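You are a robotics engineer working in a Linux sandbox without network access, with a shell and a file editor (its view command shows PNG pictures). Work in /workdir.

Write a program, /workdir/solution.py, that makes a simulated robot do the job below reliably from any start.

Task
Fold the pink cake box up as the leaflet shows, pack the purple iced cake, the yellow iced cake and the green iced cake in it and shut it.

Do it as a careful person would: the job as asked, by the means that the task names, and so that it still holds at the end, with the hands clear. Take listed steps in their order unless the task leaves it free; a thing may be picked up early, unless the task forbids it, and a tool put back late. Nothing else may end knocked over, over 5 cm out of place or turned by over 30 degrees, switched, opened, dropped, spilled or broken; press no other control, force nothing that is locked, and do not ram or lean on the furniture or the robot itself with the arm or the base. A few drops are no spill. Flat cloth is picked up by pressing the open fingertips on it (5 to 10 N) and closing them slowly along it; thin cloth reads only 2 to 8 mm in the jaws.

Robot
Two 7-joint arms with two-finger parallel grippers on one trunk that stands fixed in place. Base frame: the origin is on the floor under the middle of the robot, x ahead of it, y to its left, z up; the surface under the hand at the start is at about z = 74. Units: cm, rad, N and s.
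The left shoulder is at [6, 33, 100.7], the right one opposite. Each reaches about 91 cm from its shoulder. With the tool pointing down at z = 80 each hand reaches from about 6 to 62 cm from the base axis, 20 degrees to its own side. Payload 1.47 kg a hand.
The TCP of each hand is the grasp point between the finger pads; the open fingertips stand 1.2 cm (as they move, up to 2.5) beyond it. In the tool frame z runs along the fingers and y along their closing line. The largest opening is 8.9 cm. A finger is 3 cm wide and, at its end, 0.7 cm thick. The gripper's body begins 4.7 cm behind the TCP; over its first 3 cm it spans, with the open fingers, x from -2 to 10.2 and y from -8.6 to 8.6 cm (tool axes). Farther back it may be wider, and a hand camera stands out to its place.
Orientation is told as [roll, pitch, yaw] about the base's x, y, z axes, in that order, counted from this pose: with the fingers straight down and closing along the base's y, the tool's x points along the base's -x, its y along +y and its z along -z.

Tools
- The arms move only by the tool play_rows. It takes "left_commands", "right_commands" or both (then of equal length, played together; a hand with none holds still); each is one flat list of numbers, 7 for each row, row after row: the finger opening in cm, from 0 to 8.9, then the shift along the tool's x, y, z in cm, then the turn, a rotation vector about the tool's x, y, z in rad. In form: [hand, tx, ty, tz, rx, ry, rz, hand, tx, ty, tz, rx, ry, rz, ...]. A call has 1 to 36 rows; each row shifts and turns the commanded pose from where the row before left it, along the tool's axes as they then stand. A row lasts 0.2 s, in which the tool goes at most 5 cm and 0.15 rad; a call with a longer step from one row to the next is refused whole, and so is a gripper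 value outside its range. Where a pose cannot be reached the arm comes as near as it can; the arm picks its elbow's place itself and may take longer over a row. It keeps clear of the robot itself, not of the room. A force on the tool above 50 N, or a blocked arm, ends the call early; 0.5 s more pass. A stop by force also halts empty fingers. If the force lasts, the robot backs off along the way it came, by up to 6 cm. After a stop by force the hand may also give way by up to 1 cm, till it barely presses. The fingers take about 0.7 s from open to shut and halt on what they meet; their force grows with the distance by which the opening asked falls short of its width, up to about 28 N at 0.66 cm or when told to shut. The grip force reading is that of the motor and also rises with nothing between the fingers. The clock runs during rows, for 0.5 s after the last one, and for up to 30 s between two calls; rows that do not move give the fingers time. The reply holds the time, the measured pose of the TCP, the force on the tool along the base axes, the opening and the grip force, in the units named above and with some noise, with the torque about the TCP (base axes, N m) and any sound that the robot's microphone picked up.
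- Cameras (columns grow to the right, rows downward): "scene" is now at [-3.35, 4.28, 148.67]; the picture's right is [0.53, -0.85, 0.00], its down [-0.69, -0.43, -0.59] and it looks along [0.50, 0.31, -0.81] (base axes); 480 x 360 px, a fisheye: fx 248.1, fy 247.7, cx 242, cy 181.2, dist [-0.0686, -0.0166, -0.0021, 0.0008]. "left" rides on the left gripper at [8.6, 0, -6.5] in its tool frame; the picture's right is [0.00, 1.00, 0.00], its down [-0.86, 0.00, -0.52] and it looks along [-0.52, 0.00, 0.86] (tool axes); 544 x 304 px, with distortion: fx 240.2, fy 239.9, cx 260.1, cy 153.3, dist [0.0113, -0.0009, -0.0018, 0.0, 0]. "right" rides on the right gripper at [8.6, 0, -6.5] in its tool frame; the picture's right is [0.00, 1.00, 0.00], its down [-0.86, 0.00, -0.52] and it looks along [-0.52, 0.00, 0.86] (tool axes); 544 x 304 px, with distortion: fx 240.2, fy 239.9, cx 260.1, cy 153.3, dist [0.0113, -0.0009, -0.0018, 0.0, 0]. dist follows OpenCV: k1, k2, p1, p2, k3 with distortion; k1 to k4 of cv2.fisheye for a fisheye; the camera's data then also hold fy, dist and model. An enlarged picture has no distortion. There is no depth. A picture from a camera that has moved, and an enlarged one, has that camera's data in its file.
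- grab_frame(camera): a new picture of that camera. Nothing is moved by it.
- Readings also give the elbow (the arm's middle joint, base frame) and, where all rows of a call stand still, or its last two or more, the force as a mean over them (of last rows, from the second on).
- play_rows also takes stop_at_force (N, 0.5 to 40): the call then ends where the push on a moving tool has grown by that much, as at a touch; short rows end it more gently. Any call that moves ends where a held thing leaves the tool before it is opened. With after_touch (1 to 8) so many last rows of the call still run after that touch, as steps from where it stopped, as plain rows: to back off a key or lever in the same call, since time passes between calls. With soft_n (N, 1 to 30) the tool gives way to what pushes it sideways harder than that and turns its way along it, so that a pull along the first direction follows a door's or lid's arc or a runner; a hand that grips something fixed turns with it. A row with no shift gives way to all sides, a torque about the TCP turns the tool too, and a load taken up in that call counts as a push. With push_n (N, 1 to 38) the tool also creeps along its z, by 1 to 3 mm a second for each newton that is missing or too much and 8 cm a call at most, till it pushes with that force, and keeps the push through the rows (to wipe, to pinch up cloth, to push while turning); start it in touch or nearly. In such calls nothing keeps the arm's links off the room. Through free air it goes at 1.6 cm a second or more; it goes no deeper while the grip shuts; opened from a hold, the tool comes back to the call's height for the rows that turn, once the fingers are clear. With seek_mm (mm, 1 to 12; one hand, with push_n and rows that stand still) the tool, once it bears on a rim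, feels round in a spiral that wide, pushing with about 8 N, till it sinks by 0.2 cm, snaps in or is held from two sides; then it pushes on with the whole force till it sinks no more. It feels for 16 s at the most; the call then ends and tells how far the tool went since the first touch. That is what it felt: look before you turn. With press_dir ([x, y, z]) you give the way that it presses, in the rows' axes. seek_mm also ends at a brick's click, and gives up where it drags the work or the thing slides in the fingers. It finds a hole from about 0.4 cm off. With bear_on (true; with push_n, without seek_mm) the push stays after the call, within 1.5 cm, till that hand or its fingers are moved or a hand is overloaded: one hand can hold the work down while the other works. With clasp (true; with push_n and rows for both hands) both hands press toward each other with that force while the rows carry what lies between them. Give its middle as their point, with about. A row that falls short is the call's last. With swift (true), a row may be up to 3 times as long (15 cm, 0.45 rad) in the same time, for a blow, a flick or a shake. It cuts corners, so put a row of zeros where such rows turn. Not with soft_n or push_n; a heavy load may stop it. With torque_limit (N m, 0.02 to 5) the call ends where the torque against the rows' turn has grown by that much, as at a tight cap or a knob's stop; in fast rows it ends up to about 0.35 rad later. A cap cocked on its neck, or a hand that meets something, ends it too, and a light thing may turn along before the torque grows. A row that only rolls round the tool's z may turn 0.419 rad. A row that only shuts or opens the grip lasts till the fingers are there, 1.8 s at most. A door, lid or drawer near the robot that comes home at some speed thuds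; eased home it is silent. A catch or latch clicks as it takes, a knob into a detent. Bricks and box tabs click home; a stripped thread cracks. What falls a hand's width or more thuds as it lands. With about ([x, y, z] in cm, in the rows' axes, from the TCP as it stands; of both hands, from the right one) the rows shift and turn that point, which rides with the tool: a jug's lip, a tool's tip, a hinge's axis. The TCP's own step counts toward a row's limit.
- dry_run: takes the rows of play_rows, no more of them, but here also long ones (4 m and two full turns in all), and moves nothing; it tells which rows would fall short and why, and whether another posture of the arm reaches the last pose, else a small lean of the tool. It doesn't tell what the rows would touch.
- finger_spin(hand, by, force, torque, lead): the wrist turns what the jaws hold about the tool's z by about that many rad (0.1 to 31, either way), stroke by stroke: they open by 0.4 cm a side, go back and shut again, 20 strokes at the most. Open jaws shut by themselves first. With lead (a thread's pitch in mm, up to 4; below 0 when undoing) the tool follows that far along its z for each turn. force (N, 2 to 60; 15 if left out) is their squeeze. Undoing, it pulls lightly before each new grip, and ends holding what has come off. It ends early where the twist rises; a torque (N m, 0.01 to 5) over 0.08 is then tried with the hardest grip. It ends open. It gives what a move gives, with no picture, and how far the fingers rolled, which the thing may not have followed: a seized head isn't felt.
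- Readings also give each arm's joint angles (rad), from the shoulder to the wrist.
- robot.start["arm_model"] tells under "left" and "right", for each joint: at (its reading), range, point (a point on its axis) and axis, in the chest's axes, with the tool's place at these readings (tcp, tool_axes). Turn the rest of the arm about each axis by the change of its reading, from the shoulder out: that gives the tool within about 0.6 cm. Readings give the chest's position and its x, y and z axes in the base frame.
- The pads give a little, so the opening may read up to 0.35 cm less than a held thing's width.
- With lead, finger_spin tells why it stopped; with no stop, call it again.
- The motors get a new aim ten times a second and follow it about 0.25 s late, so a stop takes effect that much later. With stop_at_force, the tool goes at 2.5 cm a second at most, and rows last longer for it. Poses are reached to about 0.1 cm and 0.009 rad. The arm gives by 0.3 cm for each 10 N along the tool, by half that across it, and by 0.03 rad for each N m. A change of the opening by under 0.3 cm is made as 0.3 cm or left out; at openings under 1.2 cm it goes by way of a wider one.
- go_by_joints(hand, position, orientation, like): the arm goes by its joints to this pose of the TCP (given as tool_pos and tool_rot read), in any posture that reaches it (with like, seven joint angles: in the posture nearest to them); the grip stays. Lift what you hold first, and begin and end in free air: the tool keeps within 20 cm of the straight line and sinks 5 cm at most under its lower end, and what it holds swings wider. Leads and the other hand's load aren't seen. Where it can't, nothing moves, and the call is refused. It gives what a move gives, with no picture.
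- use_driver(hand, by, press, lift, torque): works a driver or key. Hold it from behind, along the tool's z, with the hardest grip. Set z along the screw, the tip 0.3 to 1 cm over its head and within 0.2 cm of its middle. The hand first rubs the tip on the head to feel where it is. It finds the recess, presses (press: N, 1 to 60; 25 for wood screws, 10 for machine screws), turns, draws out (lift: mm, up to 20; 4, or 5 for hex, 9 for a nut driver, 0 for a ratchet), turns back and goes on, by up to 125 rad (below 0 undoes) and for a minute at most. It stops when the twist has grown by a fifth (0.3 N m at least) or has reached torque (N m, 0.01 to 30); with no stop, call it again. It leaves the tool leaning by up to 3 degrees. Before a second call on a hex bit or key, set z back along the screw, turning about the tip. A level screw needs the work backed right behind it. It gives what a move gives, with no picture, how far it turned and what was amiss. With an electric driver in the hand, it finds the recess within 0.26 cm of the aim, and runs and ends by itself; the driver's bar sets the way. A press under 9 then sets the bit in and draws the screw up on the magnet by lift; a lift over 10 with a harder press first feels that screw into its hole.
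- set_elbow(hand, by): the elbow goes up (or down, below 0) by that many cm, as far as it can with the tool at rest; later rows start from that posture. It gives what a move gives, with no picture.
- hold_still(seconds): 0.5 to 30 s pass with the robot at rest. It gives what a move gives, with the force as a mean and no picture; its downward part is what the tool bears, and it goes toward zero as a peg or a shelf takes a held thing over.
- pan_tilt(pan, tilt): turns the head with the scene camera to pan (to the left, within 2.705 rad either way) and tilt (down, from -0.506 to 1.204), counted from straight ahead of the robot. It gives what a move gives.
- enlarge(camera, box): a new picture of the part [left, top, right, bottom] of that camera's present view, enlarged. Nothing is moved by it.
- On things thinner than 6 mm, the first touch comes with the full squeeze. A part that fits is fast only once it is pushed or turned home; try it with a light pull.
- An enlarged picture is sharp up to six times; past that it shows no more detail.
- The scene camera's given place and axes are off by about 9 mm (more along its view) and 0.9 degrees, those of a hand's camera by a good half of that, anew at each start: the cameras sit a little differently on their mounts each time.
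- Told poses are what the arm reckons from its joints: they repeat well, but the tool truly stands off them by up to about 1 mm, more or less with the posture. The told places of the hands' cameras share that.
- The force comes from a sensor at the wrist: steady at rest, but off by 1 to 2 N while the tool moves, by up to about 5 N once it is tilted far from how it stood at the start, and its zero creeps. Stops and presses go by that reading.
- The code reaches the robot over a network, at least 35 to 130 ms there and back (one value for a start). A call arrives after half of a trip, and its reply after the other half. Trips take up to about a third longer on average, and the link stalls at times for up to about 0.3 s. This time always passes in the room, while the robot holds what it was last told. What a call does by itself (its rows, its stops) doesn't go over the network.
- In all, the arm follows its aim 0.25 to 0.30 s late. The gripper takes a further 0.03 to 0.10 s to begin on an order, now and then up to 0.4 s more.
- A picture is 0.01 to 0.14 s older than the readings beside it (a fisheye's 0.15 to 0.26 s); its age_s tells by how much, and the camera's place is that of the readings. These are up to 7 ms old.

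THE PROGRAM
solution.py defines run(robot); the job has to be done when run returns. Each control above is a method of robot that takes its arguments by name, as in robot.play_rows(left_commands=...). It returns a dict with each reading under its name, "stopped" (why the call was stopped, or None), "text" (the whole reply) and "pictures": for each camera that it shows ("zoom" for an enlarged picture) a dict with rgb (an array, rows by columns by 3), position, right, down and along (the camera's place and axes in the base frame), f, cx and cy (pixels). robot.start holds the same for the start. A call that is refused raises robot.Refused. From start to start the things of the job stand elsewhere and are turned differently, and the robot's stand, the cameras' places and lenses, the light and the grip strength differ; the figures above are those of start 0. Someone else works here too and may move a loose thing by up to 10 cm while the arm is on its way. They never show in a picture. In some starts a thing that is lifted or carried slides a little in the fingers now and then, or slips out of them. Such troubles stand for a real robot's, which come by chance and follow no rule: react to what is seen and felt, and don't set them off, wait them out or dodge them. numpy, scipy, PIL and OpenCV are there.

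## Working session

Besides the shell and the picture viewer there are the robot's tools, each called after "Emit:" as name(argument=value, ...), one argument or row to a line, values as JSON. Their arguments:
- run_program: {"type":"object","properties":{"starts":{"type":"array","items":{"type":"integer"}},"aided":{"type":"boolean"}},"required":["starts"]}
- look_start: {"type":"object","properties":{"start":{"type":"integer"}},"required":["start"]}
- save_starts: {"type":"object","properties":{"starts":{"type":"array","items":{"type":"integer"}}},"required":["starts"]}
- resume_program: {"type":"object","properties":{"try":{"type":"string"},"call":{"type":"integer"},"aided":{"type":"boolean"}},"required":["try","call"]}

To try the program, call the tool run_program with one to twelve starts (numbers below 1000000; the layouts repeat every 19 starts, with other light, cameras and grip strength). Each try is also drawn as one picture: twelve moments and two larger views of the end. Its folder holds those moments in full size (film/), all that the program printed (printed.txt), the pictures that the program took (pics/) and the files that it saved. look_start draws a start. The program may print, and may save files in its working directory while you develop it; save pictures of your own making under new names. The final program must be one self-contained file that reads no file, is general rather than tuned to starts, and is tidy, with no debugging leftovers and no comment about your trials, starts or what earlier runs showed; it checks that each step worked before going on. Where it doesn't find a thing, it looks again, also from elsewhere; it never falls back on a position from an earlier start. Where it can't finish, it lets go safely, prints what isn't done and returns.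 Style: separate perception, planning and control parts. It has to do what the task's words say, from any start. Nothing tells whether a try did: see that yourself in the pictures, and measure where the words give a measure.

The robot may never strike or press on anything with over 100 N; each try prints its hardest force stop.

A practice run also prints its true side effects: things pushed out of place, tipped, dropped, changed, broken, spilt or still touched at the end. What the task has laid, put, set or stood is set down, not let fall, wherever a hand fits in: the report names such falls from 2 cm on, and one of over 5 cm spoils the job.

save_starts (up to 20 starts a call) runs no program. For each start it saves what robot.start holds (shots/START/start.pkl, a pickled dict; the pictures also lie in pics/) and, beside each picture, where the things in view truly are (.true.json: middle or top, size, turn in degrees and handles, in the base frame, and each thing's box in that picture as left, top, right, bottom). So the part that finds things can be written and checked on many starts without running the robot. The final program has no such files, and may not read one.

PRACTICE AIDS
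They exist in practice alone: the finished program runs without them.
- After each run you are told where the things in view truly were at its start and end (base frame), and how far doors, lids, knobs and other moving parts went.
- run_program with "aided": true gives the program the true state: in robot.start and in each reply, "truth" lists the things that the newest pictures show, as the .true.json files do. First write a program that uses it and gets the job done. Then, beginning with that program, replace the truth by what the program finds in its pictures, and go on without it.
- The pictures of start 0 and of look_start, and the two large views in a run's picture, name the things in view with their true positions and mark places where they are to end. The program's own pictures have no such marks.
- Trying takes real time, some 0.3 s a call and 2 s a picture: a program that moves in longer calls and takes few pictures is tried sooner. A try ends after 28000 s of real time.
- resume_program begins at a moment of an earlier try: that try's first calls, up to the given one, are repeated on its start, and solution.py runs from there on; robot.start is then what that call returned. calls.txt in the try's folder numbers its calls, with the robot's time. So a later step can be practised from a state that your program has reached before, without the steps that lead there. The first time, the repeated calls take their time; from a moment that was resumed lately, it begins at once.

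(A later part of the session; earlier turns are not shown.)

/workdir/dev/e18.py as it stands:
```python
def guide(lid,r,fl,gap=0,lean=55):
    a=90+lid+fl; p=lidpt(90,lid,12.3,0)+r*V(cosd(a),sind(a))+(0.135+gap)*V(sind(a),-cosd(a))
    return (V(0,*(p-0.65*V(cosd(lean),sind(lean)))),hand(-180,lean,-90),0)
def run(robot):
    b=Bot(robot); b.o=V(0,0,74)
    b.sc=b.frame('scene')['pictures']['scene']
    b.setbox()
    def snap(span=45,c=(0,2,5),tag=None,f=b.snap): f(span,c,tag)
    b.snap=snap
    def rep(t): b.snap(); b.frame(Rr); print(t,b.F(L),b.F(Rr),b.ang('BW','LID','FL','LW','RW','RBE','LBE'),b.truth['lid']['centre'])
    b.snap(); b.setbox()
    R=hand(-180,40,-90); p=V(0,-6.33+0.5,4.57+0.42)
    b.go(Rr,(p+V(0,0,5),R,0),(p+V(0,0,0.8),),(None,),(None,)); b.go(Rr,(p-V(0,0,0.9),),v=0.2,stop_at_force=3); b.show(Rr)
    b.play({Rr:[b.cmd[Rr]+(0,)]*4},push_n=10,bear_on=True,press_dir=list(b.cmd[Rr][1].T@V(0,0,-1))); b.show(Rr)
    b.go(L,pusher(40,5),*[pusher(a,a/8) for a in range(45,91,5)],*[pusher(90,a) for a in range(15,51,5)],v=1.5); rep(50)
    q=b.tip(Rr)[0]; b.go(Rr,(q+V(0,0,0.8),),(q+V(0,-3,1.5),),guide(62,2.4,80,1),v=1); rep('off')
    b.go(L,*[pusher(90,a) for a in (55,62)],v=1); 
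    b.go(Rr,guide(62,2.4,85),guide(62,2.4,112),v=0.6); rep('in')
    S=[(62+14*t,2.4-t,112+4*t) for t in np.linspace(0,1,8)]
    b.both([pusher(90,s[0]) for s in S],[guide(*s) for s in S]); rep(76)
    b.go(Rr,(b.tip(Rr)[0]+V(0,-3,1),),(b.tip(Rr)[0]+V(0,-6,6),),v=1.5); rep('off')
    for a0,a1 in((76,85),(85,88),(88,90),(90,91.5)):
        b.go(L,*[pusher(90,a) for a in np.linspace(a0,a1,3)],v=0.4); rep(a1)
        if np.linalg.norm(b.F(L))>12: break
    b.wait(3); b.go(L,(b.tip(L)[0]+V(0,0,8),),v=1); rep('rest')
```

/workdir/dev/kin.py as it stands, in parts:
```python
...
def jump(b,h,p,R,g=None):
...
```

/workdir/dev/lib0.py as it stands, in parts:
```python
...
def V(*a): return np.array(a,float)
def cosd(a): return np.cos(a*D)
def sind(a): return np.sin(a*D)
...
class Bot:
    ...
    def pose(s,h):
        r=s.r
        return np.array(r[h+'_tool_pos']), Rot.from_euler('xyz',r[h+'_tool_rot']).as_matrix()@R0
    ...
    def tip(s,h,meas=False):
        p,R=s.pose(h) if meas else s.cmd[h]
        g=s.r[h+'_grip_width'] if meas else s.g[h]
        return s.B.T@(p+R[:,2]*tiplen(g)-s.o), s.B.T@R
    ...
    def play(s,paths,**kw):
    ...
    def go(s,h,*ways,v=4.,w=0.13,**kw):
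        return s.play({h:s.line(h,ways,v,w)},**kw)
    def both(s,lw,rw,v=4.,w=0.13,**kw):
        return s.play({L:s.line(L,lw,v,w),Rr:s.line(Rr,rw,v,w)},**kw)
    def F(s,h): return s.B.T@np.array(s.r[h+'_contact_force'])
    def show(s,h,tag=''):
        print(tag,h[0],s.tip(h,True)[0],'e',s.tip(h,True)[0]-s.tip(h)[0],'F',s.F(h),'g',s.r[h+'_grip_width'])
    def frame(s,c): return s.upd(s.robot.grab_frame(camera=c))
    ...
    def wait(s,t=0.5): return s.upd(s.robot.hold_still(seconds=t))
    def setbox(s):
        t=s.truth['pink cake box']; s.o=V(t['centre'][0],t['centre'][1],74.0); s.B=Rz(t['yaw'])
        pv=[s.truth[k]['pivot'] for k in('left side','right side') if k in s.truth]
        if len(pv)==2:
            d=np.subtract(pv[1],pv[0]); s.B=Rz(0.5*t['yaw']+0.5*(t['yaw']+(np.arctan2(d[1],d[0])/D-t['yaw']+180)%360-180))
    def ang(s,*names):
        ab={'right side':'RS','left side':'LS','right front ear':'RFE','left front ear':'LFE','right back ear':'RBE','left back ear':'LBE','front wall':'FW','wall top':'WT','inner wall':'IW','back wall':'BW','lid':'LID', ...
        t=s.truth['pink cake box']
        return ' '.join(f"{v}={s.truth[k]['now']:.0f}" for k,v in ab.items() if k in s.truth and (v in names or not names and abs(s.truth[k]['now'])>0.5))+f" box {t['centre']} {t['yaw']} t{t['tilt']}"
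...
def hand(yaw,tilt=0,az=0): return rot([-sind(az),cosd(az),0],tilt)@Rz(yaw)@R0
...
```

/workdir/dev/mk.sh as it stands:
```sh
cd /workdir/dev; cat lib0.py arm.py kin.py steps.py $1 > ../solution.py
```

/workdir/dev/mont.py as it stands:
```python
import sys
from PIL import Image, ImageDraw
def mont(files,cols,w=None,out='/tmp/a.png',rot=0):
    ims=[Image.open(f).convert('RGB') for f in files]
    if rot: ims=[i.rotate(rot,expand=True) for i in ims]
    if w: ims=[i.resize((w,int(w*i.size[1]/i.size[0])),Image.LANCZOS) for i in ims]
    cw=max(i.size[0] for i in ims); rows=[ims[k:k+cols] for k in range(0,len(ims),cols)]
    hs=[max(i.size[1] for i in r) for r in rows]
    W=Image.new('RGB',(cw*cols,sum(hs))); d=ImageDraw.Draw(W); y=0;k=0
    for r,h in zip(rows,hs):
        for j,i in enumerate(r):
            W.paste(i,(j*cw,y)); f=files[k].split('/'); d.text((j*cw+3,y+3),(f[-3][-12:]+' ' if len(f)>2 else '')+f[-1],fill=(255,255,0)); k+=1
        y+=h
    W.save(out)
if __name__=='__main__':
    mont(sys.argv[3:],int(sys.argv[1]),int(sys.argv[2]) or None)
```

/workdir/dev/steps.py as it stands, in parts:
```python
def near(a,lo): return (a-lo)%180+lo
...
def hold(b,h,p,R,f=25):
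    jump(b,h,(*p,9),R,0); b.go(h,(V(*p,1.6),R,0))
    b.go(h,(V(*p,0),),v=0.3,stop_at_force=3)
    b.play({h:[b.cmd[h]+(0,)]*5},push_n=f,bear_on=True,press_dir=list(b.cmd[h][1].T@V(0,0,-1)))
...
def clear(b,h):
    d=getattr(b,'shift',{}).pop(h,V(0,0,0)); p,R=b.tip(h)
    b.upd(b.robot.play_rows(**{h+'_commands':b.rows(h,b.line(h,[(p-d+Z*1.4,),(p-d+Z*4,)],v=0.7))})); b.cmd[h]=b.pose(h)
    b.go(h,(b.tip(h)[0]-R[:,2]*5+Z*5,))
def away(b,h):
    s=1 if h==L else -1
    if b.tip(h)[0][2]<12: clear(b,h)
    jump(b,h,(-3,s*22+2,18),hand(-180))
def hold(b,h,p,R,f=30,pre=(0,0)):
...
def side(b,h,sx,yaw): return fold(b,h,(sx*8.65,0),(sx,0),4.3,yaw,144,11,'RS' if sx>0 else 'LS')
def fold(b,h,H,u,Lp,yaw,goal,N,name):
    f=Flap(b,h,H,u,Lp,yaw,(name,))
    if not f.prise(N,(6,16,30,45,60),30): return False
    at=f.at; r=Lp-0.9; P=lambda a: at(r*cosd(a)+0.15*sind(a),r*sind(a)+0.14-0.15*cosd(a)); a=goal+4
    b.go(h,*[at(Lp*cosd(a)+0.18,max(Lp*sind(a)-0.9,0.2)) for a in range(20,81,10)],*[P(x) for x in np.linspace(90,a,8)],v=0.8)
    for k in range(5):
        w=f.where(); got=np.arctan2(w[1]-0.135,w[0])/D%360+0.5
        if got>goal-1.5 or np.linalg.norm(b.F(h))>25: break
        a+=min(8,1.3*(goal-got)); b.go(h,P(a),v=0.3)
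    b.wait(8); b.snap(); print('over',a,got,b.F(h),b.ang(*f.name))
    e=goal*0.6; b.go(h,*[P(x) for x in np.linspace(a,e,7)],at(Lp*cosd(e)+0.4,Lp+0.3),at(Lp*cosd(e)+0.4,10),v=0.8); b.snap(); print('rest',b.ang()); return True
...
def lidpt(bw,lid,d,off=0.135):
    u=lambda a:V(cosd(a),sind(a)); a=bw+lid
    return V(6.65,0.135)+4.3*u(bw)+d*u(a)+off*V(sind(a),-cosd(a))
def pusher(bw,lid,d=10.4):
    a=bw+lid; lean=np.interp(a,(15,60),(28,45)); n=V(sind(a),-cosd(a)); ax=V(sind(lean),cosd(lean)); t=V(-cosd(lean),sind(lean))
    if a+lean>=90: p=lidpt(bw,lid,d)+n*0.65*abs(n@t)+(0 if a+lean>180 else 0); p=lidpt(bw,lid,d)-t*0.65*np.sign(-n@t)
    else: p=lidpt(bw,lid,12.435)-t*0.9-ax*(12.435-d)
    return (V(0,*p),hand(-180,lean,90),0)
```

```bash
cd /workdir
python3 - <<'E'
s=open('/workdir/dev/steps.py').read()
s=s.replace("def fold(b,h,H,u,Lp,yaw,goal,N,name):","def fold(b,h,H,u,Lp,yaw,goal,N,name,dwell=8):").replace("b.wait(8); b.snap(); print('over',a,got","b.wait(dwell); b.snap(); print('over',a,got")
s+='''
def guide(lid,r,fl,gap=0,lean=55):
    a=90+lid+fl; p=lidpt(90,lid,12.3,0)+r*V(cosd(a),sind(a))+(0.135+gap)*V(sind(a),-cosd(a))
    return (V(0,*(p-0.65*V(cosd(lean),sind(lean)))),hand(-180,lean,-90),0)
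def step7(b,rep):
    jump(b,Rr,(0,-6.33,12),hand(-180),3); b.go(Rr,(V(0,-6.33,2),)); b.go(Rr,(None,None,0.9),(None,None,0),(None,),(None,))
    jump(b,L,(0,24,10),hand(-180),3.6); b.go(L,(V(0,24,1.6),)); b.go(L,(V(0,23.25,1.6),None,0),(None,),(None,),(None,),v=0.3); b.show(L)
    ways=[]
    for a in range(0,49,6):
        p=lidpt(a*0.8,a*0.27,12.3,0); ln=a*0.42
        ways.append((V(0,p[0]-1.47*sind(ln),p[1]+1.47*cosd(ln)),hand(-180,ln,-90)))
    b.go(L,*ways,*ways[::-1][:7],v=1.5); b.go(L,(b.tip(L)[0]+V(0,0.4,0),None,3.6),(None,),(b.tip(L)[0]+V(0,0.5,5),)); rep('rest')
    b.go(L,(V(0,26.5,11),hand(-180,15,90),0),(V(0,26.5,2.5),hand(-180,20,90)),(V(0,24,0.9),hand(-180,28,90)))
    b.go(L,*[pusher(a,a/8) for a in range(10,91,5)],*[pusher(90,a) for a in (15,20)],v=1.2); rep(110)
    b.wait(8)
    b.go(L,*[pusher(a,a/8) for a in range(90,44,-5)],(V(0,22,13),hand(-180,30,90)),(V(0,23,20),hand(-180)),v=1.2)
    b.go(Rr,(None,None,3),(None,),(V(0,-6.33,10),)); rep('free')
def pack(b,h,name,x,via):
    b.frame('scene'); t=b.truth[name]; c=b.B.T@(V(*t['centre'][:2],74)-b.o); y=near(t['yaw']-90,-275)
    jump(b,h,c+V(0,0,12),hand(y),8); b.wait(1); F0=b.F(h)
    b.go(h,(c+V(0,0,4),),(c+V(0,0,0.6),),(None,None,5.4),(None,),(None,),(None,)); b.show(h)
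    b.go(h,(c+V(0,0,5.8),)); b.wait(1); print('weight',b.F(h)-F0,b.r[h+'_gripper_force'])
    b.go(h,*[(V(*p,5.8),hand((y-180)/2)) for p in via],(V(x,0.6,5.8),hand(-180))); b.go(h,(V(x,0.6,0.9),),v=1.5); b.show(h)
    b.go(h,(None,None,7),(None,),(None,),(V(x,0.6,7),),*[(V(*p,9),) for p in via[::-1]]); b.snap(); print(name,b.truth[name])
'''
open('/workdir/dev/steps.py','w').write(s)
E
cat > dev/e19.py <<'E'
def run(robot):
    b=Bot(robot); b.o=V(0,0,74)
    b.sc=b.frame('scene')['pictures']['scene']
    b.setbox()
    def snap(span=60,c=(0,10,3),tag=None,f=b.snap): f(span,c,tag)
    b.snap=snap
    def look(): b.snap(); b.setbox()
    def rep(t): b.snap(); print(t,b.F(L),b.F(Rr),b.ang('BW','LID','FL','LW','RW','RBE','LBE'),b.truth['lid']['centre'])
    hold(b,Rr,(2,17.5),hand(-180,45,-80),pre=(5,0)); look()
    if not fold(b,L,(-8.25,19),(-1,0),3.5,-90,152,11,'LW'): return
    jump(b,L,(-3,30,16),hand(-90)); clear(b,Rr); look()
    hold(b,Rr,(-2,17.5),hand(-180,45,-100),pre=(-5,0)); look()
    if not fold(b,L,(8.25,19),(1,0),3.5,-90,152,11,'RW'): return
    jump(b,L,(0,30,16),hand(-180)); clear(b,Rr); look()
    hold(b,Rr,(0,12.5),hand(-180,42,-90),pre=(0,-4)); look()
    if not fold(b,L,(0,23.25),(0,1),3.55,-180,120,9,'FL',0.5): return
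    jump(b,L,(0,30,16),hand(-180)); clear(b,Rr); away(b,Rr); look()
    step7(b,rep); away(b,Rr); look()
    pack(b,L,'purple iced cake',4.8,[(-14,28),(-14,0)]); b.go(L,(V(-14,30,14),))
    pack(b,L,'yellow iced cake',0,[(-14,28),(-14,0)]); b.go(L,(V(-14,30,18),))
    pack(b,Rr,'green iced cake',-4.8,[(-5,-14)]); away(b,Rr); jump(b,L,(0,24,18),hand(-180),0); look()
E
sh dev/mk.sh e19.py
```

```text
(no output)
```

Emit:
resume_program(
  try="042_start18",
  call=206,
  aided=true,
)

```text
start 18: the program ran to its end; ended at 635 s after 150 calls; force stops 0; side effects: none; picture: runs/048_start18/film.png
truly, at the start (base frame, cm): pink cake box middle [47.5, 12.4, 74.1], turned -70.0 degrees; purple iced cake middle [45.3, 31.1, 75.2], turned -51.0 degrees; pink cake box inside top [47.7, 12.4, 74.3], turned -70.0 degrees; yellow iced cake middle [38.7, 41.2, 75.2], turned -82.0 degrees; green iced cake middle [50.7, -7.1, 75.2], turned -174.0 degrees; pink cake box left back ear middle [52.0, 25.5, 74.1], turned to 0.0 degrees (shut 90.0, open 0.0); pink cake box left side middle [43.8, 22.5, 74.1], turned to 0.0 degrees (shut 90.0, open 0.0); pink cake box left lid wing middle [60.5, 27.6, 74.1], turned to 0.0 degrees (shut 90.0, open 0.0); pink cake box right front ear middle [42.8, -0.9, 74.1], turned to -0.0 degrees (shut 90.0, open 0.0); pink cake box left front ear middle [35.3, 19.4, 74.1], turned to -0.0 degrees (shut 90.0, open 0.0); pink cake box right side middle [51.3, 2.2, 74.1], turned to 0.0 degrees (shut 90.0, open 0.0); pink cake box front wall middle [39.2, 9.3, 74.1], turned to -0.0 degrees (shut 90.0, open 0.0); pink cake box wall top middle [36.9, 8.5, 74.1], turned to -0.0 degrees (shut 90.0, open 0.0); pink cake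 box inner wall middle [34.6, 7.6, 74.1], turned to 0.0 degrees (shut 90.0, open 0.0); pink cake box right back ear middle [59.5, 5.3, 74.1], turned to 0.0 degrees (shut 90.0, open 0.0); pink cake box back wall middle [55.8, 15.4, 74.1], turned to -0.0 degrees (shut 90.0, open 0.0)
truly, at the end (base frame, cm): pink cake box middle [60.9, -16.5, 74.1], turned -11.0 degrees; purple iced cake middle [52.8, 4.3, 75.2], turned -90.0 degrees; pink cake box inside top [60.9, -16.3, 74.3], turned -11.0 degrees; yellow iced cake middle [47.9, 4.5, 75.2], turned -91.0 degrees; green iced cake middle [43.3, 4.2, 75.2], turned -90.0 degrees; pink cake box left side middle [52.4, -14.9, 76.3], turned to 89.9 degrees (shut 90.0, open 0.0); pink cake box left front ear middle [53.8, -21.6, 76.3], turned to 89.5 degrees (shut 90.0, open 0.0); pink cake box left lid wing middle [55.3, -2.1, 82.8], turned to 89.6 degrees (shut 90.0, open 0.0); pink cake box left back ear middle [56.0, -8.9, 76.3], turned to 85.8 degrees (shut 90.0, open 0.0); pink cake box wall top middle [59.7, -22.7, 78.5], turned to 81.5 degrees (shut 90.0, open 0.0); pink cake box inner wall middle [59.7, -22.4, 76.4], turned to 97.5 degrees (shut 90.0, open 0.0); pink cake box front wall middle [59.6, -23.1, 76.3], turned to 89.4 degrees (shut 90.0, open 0.0); pink cake box lid middle [63.5, -2.7, 81.6], turned to 5.9 degrees (shut 90.0, open 0.0); pink cake box lid flap middle [64.2, 0.7, 87.7], turned to 65.3 degrees (shut 90.0, open 0.0); pink cake box back wall middle [62.4, -8.4, 75.6], turned to 41.6 degrees (shut 90.0, open 0.0); napkin middle [53.1, -34.4, 75.9], its own corners [[51.6, -37.1, 74.0], [42.6, -32.7, 74.1], [51.8, -25.9, 74.6], [65.9, -41.5, 74.1]], 24% lying open
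truly, parts that move: pink cake box left back ear turns from 90 (shut) to 0 (open) degrees: 0 at the start, 0 to 86.3 on the way, 85.8 at the end; pink cake box left side turns from 90 (shut) to 0 (open) degrees: 0 at the start, 0 to 90 on the way, 89.9 at the end; pink cake box left lid wing turns from 90 (shut) to 0 (open) degrees: 0 at the start, 0 to 151.1 on the way, 89.6 at the end; pink cake box right front ear turns from 90 (shut) to 0 (open) degrees: -0 at the start, -0 to -0 on the way, -0 at the end; pink cake box left front ear turns from 90 (shut) to 0 (open) degrees: -0 at the start, -0 to 89.8 on the way, 89.5 at the end; pink cake box right side turns from 90 (shut) to 0 (open) degrees: 0 at the start, 0 to 90.1 on the way, 90 at the end; pink cake box front wall turns from 90 (shut) to 0 (open) degrees: -0 at the start, -0 to 90.4 on the way, 89.4 at the end; pink cake box wall top turns from 90 (shut) to 0 (open) degrees: -0 at the start, -0 to 81.6 on the way, 81.5 at the end
hold [ 3.5  0.3 30.8]
over 156 150.8970457192531 [-1.5 -0.7  1.9] LW=151 box [47.9, 3.5, 74.2] -1.0 t0
rest RS=90 LS=90 LFE=90 RBE=86 LBE=86 FW=89 WT=81 IW=98 LW=90 box [47.8, 3.5, 74.2] -1.0 t0
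hold [-4.09 -0.46 30.5 ]
over 164 153.852797781514 [1.2  0.22 3.1 ] RW=156 box [47.9, 3.6, 74.2] 0.0 t0
rest RS=90 LS=90 LFE=90 RBE=86 LBE=86 FW=89 WT=81 IW=98 LW=90 RW=93 box [47.9, 3.6, 74.2] 0.0 t0
hold [-1.48 -5.2  31.3 ]
over 130.02738770659687 121.49979194671248 [-1.01  2.9   2.6 ] FL=122 box [48.1, 3.7, 74.2] 0.0 t0
rest RS=90 LS=90 LFE=90 RBE=86 LBE=86 FW=89 WT=81 IW=98 LW=90 RW=93 FL=65 box [48.1, 3.7, 74.2] 0.0 t0
 l [ 0.08 23.29  1.63] e [0.08 0.04 0.03] F [-0.11  2.2   2.3 ] g 0.29
rest [ 0.7  0.5 -0.8] [-0.2  0.2  0. ] RBE=86 LBE=86 BW=-0 LID=0 LW=90 RW=93 FL=65 box [48.0, 3.7, 74.2] 0.0 t0 [48.1, 20.7, 76.2]
110 [0.09 2.5  1.  ] [-0.29 -1.2   0.2 ] RBE=86 LBE=86 BW=91 LID=18 LW=90 RW=93 FL=65 box [48.0, 3.7, 74.3] 0.0 t1 [48.1, 8.2, 84.5]
free [0.4 0.3 0. ] [ 0.2  0.6 -0.7] RBE=86 LBE=86 BW=46 LID=6 LW=90 RW=93 FL=65 box [48.0, 3.7, 74.1] 0.0 t0 [48.1, 17.1, 82.2]
 l [-0.21 37.31  0.54] e [ 0.    0.01 -0.06] F [ 0.7  0.1 -0.8] g 5.37
weight [-0.2 -0.8 -0.5] 1.7
 l [4.78 0.59 0.89] e [-0.02 -0.01 -0.01] F [ 1.1  0.4 -0.6] g 5.37
purple iced cake {'name': 'purple iced cake', 'centre': [52.8, 4.3, 75.2], 'size': [5.9, 4.3, 2.5], 'yaw': -90.0, 'tilt': 0, 'foot_top_z': [74.0, 76.5]}
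 l [-9.43 37.46  0.59] e [-0.02 -0.01 -0.01] F [ 0.7  0.  -0.9] g 5.37
weight [-0.3 -0.1 -0.2] 1.8
 l [-0.04  0.64  0.83] e [-0.04  0.04 -0.07] F [ 0.8  0.1 -0.9] g 5.37
yellow iced cake {'name': 'yellow iced cake', 'centre': [47.9, 4.5, 75.2], 'size': [5.9, 4.3, 2.5], 'yaw': -91.0, 'tilt': 0, 'foot_top_z': [74.0, 76.5]}
 r [-17.04 -31.76   0.55] e [-0.03 -0.01 -0.05] F [-0.2  0.6 -0.8] g 5.31
weight [-0.   0.2 -0.1] 1.6
 r [-4.78  0.59  0.89] e [ 0.02 -0.01 -0.01] F [-0.   0.3 -0.5] g 5.37
green iced cake {'name': 'green iced cake', 'centre': [43.3, 4.2, 75.2], 'size': [5.9, 4.3, 2.5], 'yaw': -90.0, 'tilt': 0, 'foot_top_z': [74.0, 76.5]}
```

```bash
cd /workdir; python3 dev/mont.py 3 420 $(ls runs/048_start18/pics/*zoom.png | tail -6) $(ls runs/048_start18/pics/*scene.png | tail -3); tail -48 runs/048_start18/calls.txt | tr '\n' ';'
```

```text
309 561.7 s play_rows;310 563.8 s play_rows;311 563.9 s enlarge;312 565.9 s play_rows;313 567.0 s play_rows;314 568.7 s go_by_joints;315 568.8 s enlarge;316 568.8 s grab_frame;317 570.2 s play_rows;318 572.4 s go_by_joints;319 573.9 s hold_still;320 577.1 s play_rows;321 578.0 s play_rows;322 579.6 s hold_still;323 583.8 s play_rows;324 585.1 s play_rows;325 589.3 s play_rows;326 589.4 s enlarge;327 590.3 s play_rows;328 590.4 s grab_frame;329 591.4 s play_rows;330 592.7 s go_by_joints;331 594.2 s hold_still;332 596.6 s play_rows;333 597.6 s play_rows;334 599.1 s hold_still;335 602.7 s play_rows;336 604.1 s play_rows;337 608.2 s play_rows;338 608.2 s enlarge;339 609.4 s play_rows;340 609.5 s grab_frame;341 610.7 s play_rows;342 613.1 s go_by_joints;343 614.6 s hold_still;344 617.0 s play_rows;345 618.0 s play_rows;346 619.6 s hold_still;347 622.6 s play_rows;348 623.9 s play_rows;349 626.5 s play_rows;350 626.5 s enlarge;351 628.5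 s play_rows;352 629.7 s play_rows;353 631.0 s go_by_joints;354 632.3 s play_rows;355 634.7 s go_by_joints;356 634.7 s enlarge;
```

View /tmp/a.png

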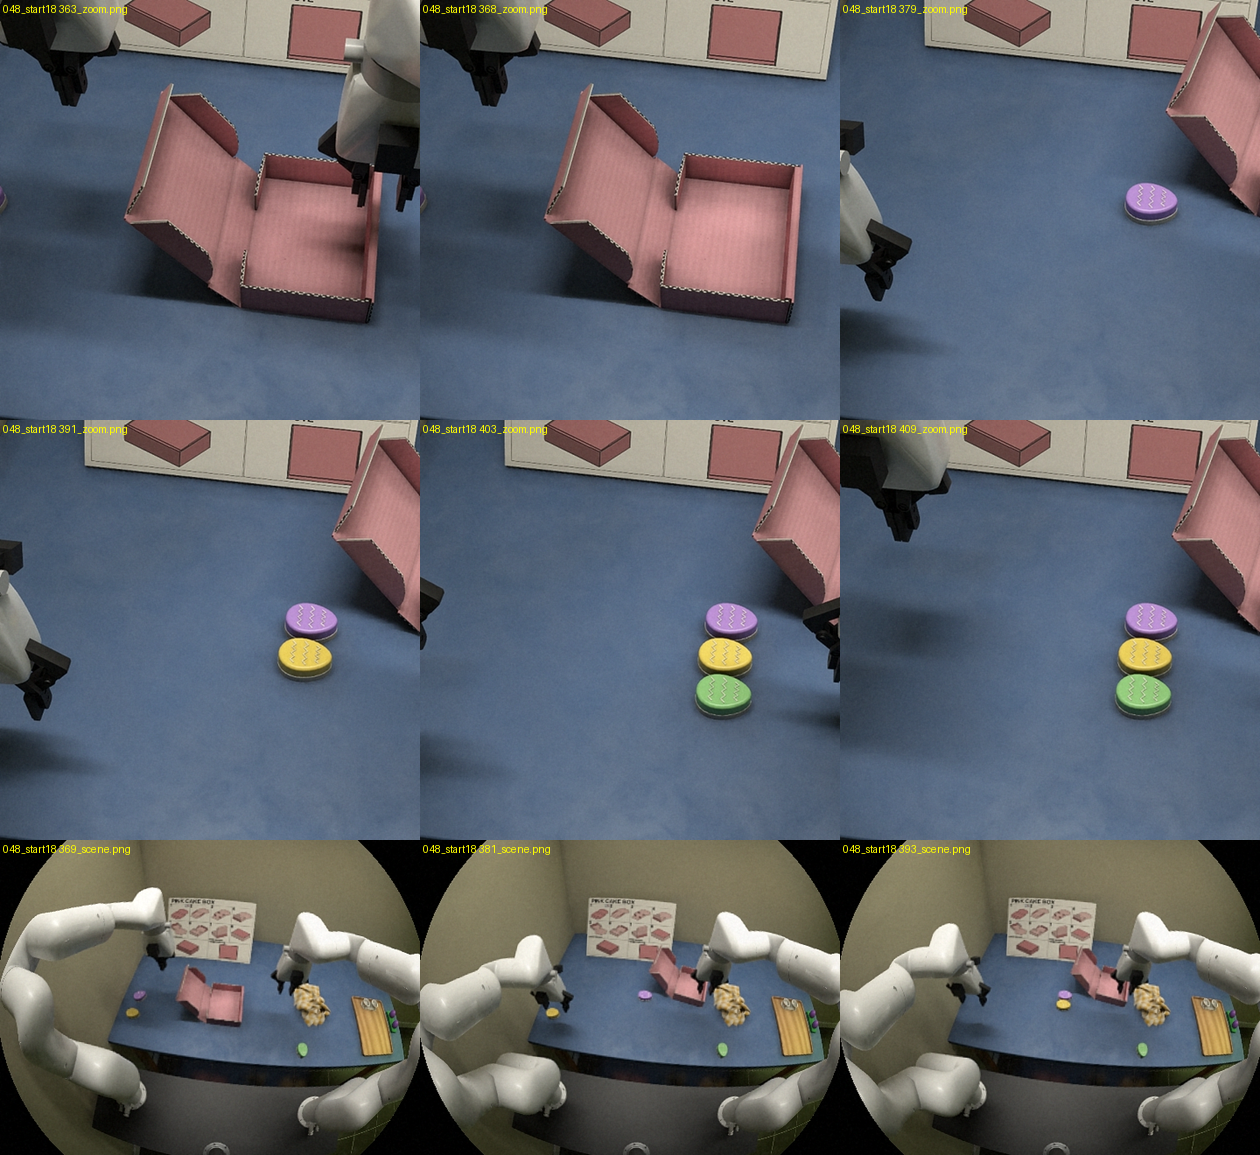

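```bash
cd /workdir
cat > dev/e18.py <<'E'
def run(robot):
    b=Bot(robot); b.o=V(0,0,74)
    b.sc=b.frame('scene')['pictures']['scene']
    b.setbox()
    def snap(span=45,c=(0,2,5),tag=None,f=b.snap): f(span,c,tag)
    b.snap=snap
    def rep(t): b.snap(); b.frame(Rr); print(t,b.F(L),b.F(Rr),b.ang('BW','LID','FL','LW','RW'),b.truth['lid']['centre'])
    b.snap(); b.setbox()
    R=hand(-180,45,-90); p=V(0,-6.4+0.46,4.57+0.46)
    jump(b,Rr,p+V(0,-2,8),R,0)
    b.go(Rr,(p+V(0,0,0.6),),(None,),(None,)); b.go(Rr,(p-V(0,0,0.9),),v=0.2,stop_at_force=3); b.show(Rr)
    b.play({Rr:[b.cmd[Rr]+(0,)]*4},push_n=10,bear_on=True,press_dir=list(b.cmd[Rr][1].T@V(0,0,-1))); b.show(Rr)
    b.go(L,(V(0,23,13),hand(-180,30,90),0),pusher(38,5),*[pusher(a,a/8) for a in range(45,91,5)],*[pusher(90,a,np.interp(a,(15,42),(10.4,7.5))) for a in (15,20,25,30,35,42)],v=1.5); rep(42)
    q=b.tip(Rr)[0]; b.go(Rr,(q+V(0,0,2),),(q+V(0,-5,3),),guide(60,2.4,60,1.2),v=1); rep('off')
    b.go(L,*[pusher(90,a,d) for a,d in ((48,7.2),(54,6.9),(60,6.7))],v=1); rep(60)
    b.go(Rr,guide(60,2.9,62),guide(60,2.7,80),guide(60,2.5,95),guide(60,2.4,108),v=0.6); rep('in')
    S=[(60+17*t,2.4-1.1*t,108+4*t) for t in np.linspace(0,1,8)]
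    b.both([pusher(90,s[0],6.7) for s in S],[guide(*s) for s in S]); rep(77)
    b.go(Rr,(b.tip(Rr)[0]+V(0,-3,1),),(b.tip(Rr)[0]+V(0,-6,6),),v=1.5); rep('off')
    for a0,a1 in((77,85),(85,90),(90,93)):
        b.go(L,*[pusher(90,a,6.7) for a in np.linspace(a0,a1,3)],v=0.4); rep(a1)
        if np.linalg.norm(b.F(L))>12: break
    b.wait(3); b.go(L,(b.tip(L)[0]+V(0,3,8),),v=1); rep('rest'); b.wait(10); rep('later')
E
sh dev/mk.sh e18.py
```

```text
(no output)
```

Emit:
resume_program(
  try="048_start18",
  call=315,
  aided=true,
)

```text
start 18: the program ran to its end; ended at 615 s after 41 calls; force stops 0; side effects: none; picture: runs/049_start18/film.png
truly, at the start (base frame, cm): pink cake box middle [47.5, 12.4, 74.1], turned -70.0 degrees; purple iced cake middle [45.3, 31.1, 75.2], turned -51.0 degrees; pink cake box inside top [47.7, 12.4, 74.3], turned -70.0 degrees; yellow iced cake middle [38.7, 41.2, 75.2], turned -82.0 degrees; green iced cake middle [50.7, -7.1, 75.2], turned -174.0 degrees; pink cake box left back ear middle [52.0, 25.5, 74.1], turned to 0.0 degrees (shut 90.0, open 0.0); pink cake box left side middle [43.8, 22.5, 74.1], turned to 0.0 degrees (shut 90.0, open 0.0); pink cake box left lid wing middle [60.5, 27.6, 74.1], turned to 0.0 degrees (shut 90.0, open 0.0); pink cake box right front ear middle [42.8, -0.9, 74.1], turned to -0.0 degrees (shut 90.0, open 0.0); pink cake box left front ear middle [35.3, 19.4, 74.1], turned to -0.0 degrees (shut 90.0, open 0.0); pink cake box right side middle [51.3, 2.2, 74.1], turned to 0.0 degrees (shut 90.0, open 0.0); pink cake box front wall middle [39.2, 9.3, 74.1], turned to -0.0 degrees (shut 90.0, open 0.0); pink cake box wall top middle [36.9, 8.5, 74.1], turned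 to -0.0 degrees (shut 90.0, open 0.0); pink cake box inner wall middle [34.6, 7.6, 74.1], turned to 0.0 degrees (shut 90.0, open 0.0); pink cake box right back ear middle [59.5, 5.3, 74.1], turned to 0.0 degrees (shut 90.0, open 0.0); pink cake box back wall middle [55.8, 15.4, 74.1], turned to -0.0 degrees (shut 90.0, open 0.0)
truly, at the end (base frame, cm): pink cake box middle [48.0, -12.7, 74.1], turned 0.0 degrees; purple iced cake middle [47.9, 41.0, 75.2], turned -51.0 degrees; pink cake box inside top [48.0, -12.5, 74.3], turned 0.0 degrees; yellow iced cake middle [38.7, 41.2, 75.2], turned -82.0 degrees; green iced cake middle [30.9, -28.0, 75.2], turned -174.0 degrees; pink cake box lid flap middle [48.1, 3.0, 88.8], turned to 65.0 degrees (shut 90.0, open 0.0); pink cake box lid middle [48.1, 0.6, 82.2], turned to 15.6 degrees (shut 90.0, open 0.0); pink cake box wall top middle [48.0, -19.0, 78.5], turned to 81.9 degrees (shut 90.0, open 0.0); pink cake box back wall middle [48.1, -4.4, 75.6], turned to 41.5 degrees (shut 90.0, open 0.0); pink cake box left back ear middle [41.8, -6.1, 76.3], turned to 85.8 degrees (shut 90.0, open 0.0); pink cake box right back ear middle [54.3, -6.2, 76.3], turned to 86.2 degrees (shut 90.0, open 0.0); pink cake box left lid wing middle [39.9, -0.6, 83.3], turned to 89.5 degrees (shut 90.0, open 0.0); pink cake box right lid wing middle [56.2, -0.7, 83.3], turned to 92.7 degrees (shut 90.0, open 0.0); pink cake box inner wall middle [48.0, -18.6, 76.4], turned to 97.0 degrees (shut 90.0, open 0.0); pink cake box left side middle [39.4, -12.6, 76.3], turned to 89.9 degrees (shut 90.0, open 0.0); pink cake box right side middle [56.7, -12.7, 76.3], turned to 90.0 degrees (shut 90.0, open 0.0)
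truly, parts that move: pink cake box left back ear turns from 90 (shut) to 0 (open) degrees: 0 at the start, 0 to 90 on the way, 85.8 at the end; pink cake box left side turns from 90 (shut) to 0 (open) degrees: 0 at the start, 0 to 90 on the way, 89.9 at the end; pink cake box left lid wing turns from 90 (shut) to 0 (open) degrees: 0 at the start, 0 to 151.1 on the way, 89.5 at the end; pink cake box right front ear turns from 90 (shut) to 0 (open) degrees: -0 at the start, -0 to -0 on the way, -0 at the end; pink cake box left front ear turns from 90 (shut) to 0 (open) degrees: -0 at the start, -0 to 89.8 on the way, 89.7 at the end; pink cake box right side turns from 90 (shut) to 0 (open) degrees: 0 at the start, 0 to 90.1 on the way, 90 at the end; pink cake box front wall turns from 90 (shut) to 0 (open) degrees: -0 at the start, -0 to 90.4 on the way, 89.4 at the end; pink cake box wall top turns from 90 (shut) to 0 (open) degrees: -0 at the start, -0 to 81.9 on the way, 81.9 at the end
jump right [ 0.33  0.12  0.    2.28  1.15  0.82 -0.53] [0.436, 0.124, -0.106, 2.283, 1.159, 0.834, -0.536] None low 88.77133569102068 94.50931259438168 88.77133569102068
 r [ 0.03 -5.97  4.97] e [0. 0. 0.] F [ 0.3 -1.1 -0.3] g 0.0
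 r [ 0.07 -5.9   4.84] e [0. 0. 0.] F [-2.5 -2.5 10.4] g 0.0
42 [0.6 2.6 1.9] [-2.3 -2.3 10.2] BW=91 LID=40 LW=90 RW=93 FL=65 box [48.1, 3.7, 74.2] 0.0 t0 [48.1, 6.3, 83.1]
  SHORT right 0.51 0.01 [0.274, 0.262, 0.009, 2.279, 1.386, 0.92, -0.812] head pan, tilt: [0.148, 0.949]
off [-0.2  0.9  0.7] [ 0.5 -1.2 -1.2] BW=54 LID=18 LW=90 RW=93 FL=65 box [48.0, -6.1, 74.2] 0.0 t0 [48.1, 4.9, 83.5]
60 [-0.1  1.3  1.6] [ 0.4 -1.2 -1.1] BW=54 LID=18 LW=90 RW=93 FL=65 box [48.0, -7.6, 74.1] 0.0 t0 [48.1, 3.5, 83.5]
in [-0.3  0.9  1.2] [ 0.5 -1.3 -1. ] BW=53 LID=18 LW=90 RW=93 FL=65 box [48.0, -7.7, 74.1] 0.0 t0 [48.1, 3.5, 83.5]
77 [-0.3  0.7  1.4] [ 0.2 -1.2 -0.8] BW=43 LID=16 LW=90 RW=93 FL=65 box [48.1, -11.6, 74.1] 0.0 t0 [48.1, 1.3, 82.4]
off [-0.6  0.5  1.1] [ 0.1 -1.5 -0.9] BW=43 LID=16 LW=90 RW=93 FL=65 box [48.1, -11.6, 74.1] 0.0 t0 [48.1, 1.3, 82.4]
85 [-0.1  0.7  1.1] [ 0.  -1.4 -1. ] BW=42 LID=16 LW=90 RW=93 FL=65 box [48.0, -12.6, 74.1] 0.0 t0 [48.1, 0.6, 82.2]
90 [-0.4  0.9  0.9] [ 0.2 -1.5 -1. ] BW=42 LID=16 LW=90 RW=93 FL=65 box [48.0, -12.7, 74.1] 0.0 t0 [48.1, 0.6, 82.2]
93 [-0.4  0.3  0.8] [ 0.2 -1.5 -0.9] BW=42 LID=16 LW=90 RW=93 FL=65 box [48.0, -12.7, 74.1] 0.0 t0 [48.1, 0.6, 82.2]
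rest [-0.4  0.6  1.3] [ 0.  -1.4 -1. ] BW=42 LID=16 LW=90 RW=93 FL=65 box [48.0, -12.7, 74.1] 0.0 t0 [48.1, 0.6, 82.2]
later [-0.2  0.4  1. ] [ 0.  -1.4 -1.1] BW=42 LID=16 LW=90 RW=93 FL=65 box [48.0, -12.7, 74.1] 0.0 t0 [48.1, 0.6, 82.2]
```

```bash
cd /workdir; python3 - <<'E'
s=open('/workdir/dev/e18.py').read()
a=s.index("    R=hand(-180,45,-90)"); z=s.index("    b.go(Rr,guide(60,2.9,62)")
s=s[:a]+'''    R=hand(-180,62,-90); p=V(0,-6.45+0.3,4.57+0.57)
    jump(b,Rr,p+V(0,-2,8),R,0)
    b.go(Rr,(p+V(0,0,0.6),),(None,),(None,)); b.go(Rr,(p-V(0,0,0.9),),v=0.2,stop_at_force=3); b.show(Rr)
    b.go(Rr,(b.tip(Rr)[0]-V(0,0,0.3),),(None,)); b.show(Rr)
    b.play({Rr:[b.cmd[Rr]+(0,)]*4},push_n=8,bear_on=True,press_dir=list(b.cmd[Rr][1].T@V(0,0,-1))); b.show(Rr)
    b.go(L,(V(0,23,13),hand(-180,30,90),0),pusher(38,5),*[pusher(a,a/8) for a in range(45,91,5)],*[pusher(90,a,np.interp(a,(15,60),(10.4,6.7))) for a in range(15,61,5)],v=1.5); rep(60)
    q=b.tip(Rr)[0]; b.go(Rr,(q+V(0,0,0.6),),(q+V(0,-0.5,1.1),),(q+V(0,-3.5,1.1),),v=0.4); b.cmd[Rr]=b.pose(Rr); b.go(Rr,guide(60,2.4,60,1.2),v=1); rep('off')
'''+s[z:]
open('/workdir/dev/e18.py','w').write(s)
E
sh dev/mk.sh e18.py
```

```text
(no output)
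```

Emit:
resume_program(
  try="048_start18",
  call=315,
  aided=true,
)

```text
start 18: the program ran to its end; ended at 616 s after 40 calls; force stops 0; side effects: none; picture: runs/050_start18/film.png
truly, at the start (base frame, cm): pink cake box middle [47.5, 12.4, 74.1], turned -70.0 degrees; purple iced cake middle [45.3, 31.1, 75.2], turned -51.0 degrees; pink cake box inside top [47.7, 12.4, 74.3], turned -70.0 degrees; yellow iced cake middle [38.7, 41.2, 75.2], turned -82.0 degrees; green iced cake middle [50.7, -7.1, 75.2], turned -174.0 degrees; pink cake box left back ear middle [52.0, 25.5, 74.1], turned to 0.0 degrees (shut 90.0, open 0.0); pink cake box left side middle [43.8, 22.5, 74.1], turned to 0.0 degrees (shut 90.0, open 0.0); pink cake box left lid wing middle [60.5, 27.6, 74.1], turned to 0.0 degrees (shut 90.0, open 0.0); pink cake box right front ear middle [42.8, -0.9, 74.1], turned to -0.0 degrees (shut 90.0, open 0.0); pink cake box left front ear middle [35.3, 19.4, 74.1], turned to -0.0 degrees (shut 90.0, open 0.0); pink cake box right side middle [51.3, 2.2, 74.1], turned to 0.0 degrees (shut 90.0, open 0.0); pink cake box front wall middle [39.2, 9.3, 74.1], turned to -0.0 degrees (shut 90.0, open 0.0); pink cake box wall top middle [36.9, 8.5, 74.1], turned to -0.0 degrees (shut 90.0, open 0.0); pink cake box inner wall middle [34.6, 7.6, 74.1], turned to 0.0 degrees (shut 90.0, open 0.0); pink cake box right back ear middle [59.5, 5.3, 74.1], turned to 0.0 degrees (shut 90.0, open 0.0); pink cake box back wall middle [55.8, 15.4, 74.1], turned to -0.0 degrees (shut 90.0, open 0.0)
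truly, at the end (base frame, cm): pink cake box middle [48.1, 3.6, 74.1], turned 0.0 degrees; purple iced cake middle [47.9, 41.0, 75.2], turned -51.0 degrees; pink cake box inside top [48.1, 3.8, 74.3], turned 0.0 degrees; yellow iced cake middle [38.7, 41.2, 75.2], turned -82.0 degrees; green iced cake middle [30.9, -28.0, 75.2], turned -174.0 degrees; pink cake box lid middle [48.1, 4.3, 78.3], turned to 94.4 degrees (shut 90.0, open 0.0); pink cake box wall top middle [48.1, -2.7, 78.5], turned to 81.6 degrees (shut 90.0, open 0.0); pink cake box back wall middle [48.1, 10.4, 76.3], turned to 87.2 degrees (shut 90.0, open 0.0); pink cake box front wall middle [48.1, -3.0, 76.3], turned to 89.4 degrees (shut 90.0, open 0.0); pink cake box inner wall middle [48.1, -2.3, 76.4], turned to 97.4 degrees (shut 90.0, open 0.0); pink cake box lid flap middle [48.1, -1.9, 76.4], turned to 85.1 degrees (shut 90.0, open 0.0); pink cake box left back ear middle [41.9, 10.0, 76.3], turned to 89.3 degrees (shut 90.0, open 0.0); pink cake box right back ear middle [54.3, 10.0, 76.3], turned to 89.3 degrees (shut 90.0, open 0.0); pink cake box left front ear middle [42.1, -2.7, 76.3], turned to 89.5 degrees (shut 90.0, open 0.0); pink cake box left lid wing middle [39.9, 4.2, 76.7], turned to 89.5 degrees (shut 90.0, open 0.0); pink cake box right lid wing middle [56.2, 4.1, 76.7], turned to 92.6 degrees (shut 90.0, open 0.0)
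truly, parts that move: pink cake box left back ear turns from 90 (shut) to 0 (open) degrees: 0 at the start, 0 to 90 on the way, 89.3 at the end; pink cake box left side turns from 90 (shut) to 0 (open) degrees: 0 at the start, 0 to 89.9 on the way, 89.9 at the end; pink cake box left lid wing turns from 90 (shut) to 0 (open) degrees: 0 at the start, 0 to 89.6 on the way, 89.5 at the end; pink cake box right front ear turns from 90 (shut) to 0 (open) degrees: -0 at the start, -0 to 89.5 on the way, 89.5 at the end; pink cake box left front ear turns from 90 (shut) to 0 (open) degrees: -0 at the start, -0 to 89.6 on the way, 89.5 at the end; pink cake box right side turns from 90 (shut) to 0 (open) degrees: 0 at the start, 0 to 90 on the way, 90 at the end; pink cake box front wall turns from 90 (shut) to 0 (open) degrees: -0 at the start, -0 to 89.9 on the way, 89.4 at the end; pink cake box wall top turns from 90 (shut) to 0 (open) degrees: -0 at the start, -0 to 81.6 on the way, 81.6 at the end
 r [ 0.02 -6.14  5.07] e [0. 0. 0.] F [ 0.6 -1.4 -0.2] g 0.0
 r [ 0.04 -6.14  5.01] e [ 0.02 -0.01  0.24] F [-1.5 -2.8  4.3] g 0.0
 r [ 0.06 -6.1   4.95] e [0. 0. 0.] F [-3.2 -3.7  9. ] g 0.0
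60 [0.  1.1 3.2] [-0.9 -2.8  7.3] BW=91 LID=58 LW=90 RW=93 FL=65 box [48.1, 3.7, 74.1] 0.0 t0 [48.1, 5.1, 81.6]
off [0.2 1.4 2.5] [-0.2 -1.7 -0.9] BW=91 LID=58 LW=90 RW=93 FL=65 box [48.1, 3.7, 74.1] 0.0 t0 [48.1, 5.0, 81.7]
in [-0.7  3.1  3.4] [ 0.6 -3.6 -1.1] BW=90 LID=59 LW=90 RW=93 FL=102 box [48.1, 3.8, 74.1] 0.0 t0 [48.1, 5.2, 81.7]
77 [0.2 2.9 4.4] [-0.5 -3.5 -2.3] BW=91 LID=74 LW=90 RW=93 FL=102 box [48.1, 3.8, 74.1] 0.0 t0 [48.1, 4.5, 80.1]
off [0.1 0.9 3.7] [ 0.1 -1.5 -1.2] BW=90 LID=75 LW=90 RW=93 FL=96 box [48.1, 3.7, 74.1] 0.0 t0 [48.1, 4.4, 80.1]
85 [-0.2  0.7  2.4] [ 0.  -1.3 -1.3] BW=88 LID=86 LW=90 RW=93 FL=92 box [48.1, 3.7, 74.1] 0.0 t0 [48.1, 4.3, 79.1]
90 [-0.2  0.8  2.5] [ 0.1 -1.3 -1.2] BW=88 LID=91 LW=90 RW=93 FL=89 box [48.1, 3.6, 74.1] 0.0 t0 [48.1, 4.3, 78.5]
93 [-0.4  0.8  2.4] [ 0.1 -1.5 -1.3] BW=88 LID=94 LW=90 RW=93 FL=86 box [48.1, 3.6, 74.1] 0.0 t0 [48.1, 4.3, 78.2]
rest [-0.1  0.2  1. ] [ 0.1 -1.2 -1.1] BW=87 LID=94 LW=90 RW=93 FL=85 box [48.1, 3.6, 74.1] 0.0 t0 [48.1, 4.3, 78.3]
later [-0.1  0.4  1. ] [ 0.2 -1.4 -1.3] BW=87 LID=94 LW=90 RW=93 FL=85 box [48.1, 3.6, 74.1] 0.0 t0 [48.1, 4.3, 78.3]
```

```bash
cd /workdir
cp dev/e18.py dev/e18_ok.py; python3 dev/mont.py 3 420 $(ls runs/050_start18/pics/*zoom.png | tail -10 | sed -n '1p;3p;4p;10p') $(ls runs/050_start18/pics/*right.png | tail -10 | sed -n '4p;10p')
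```

```text
(no output)
```

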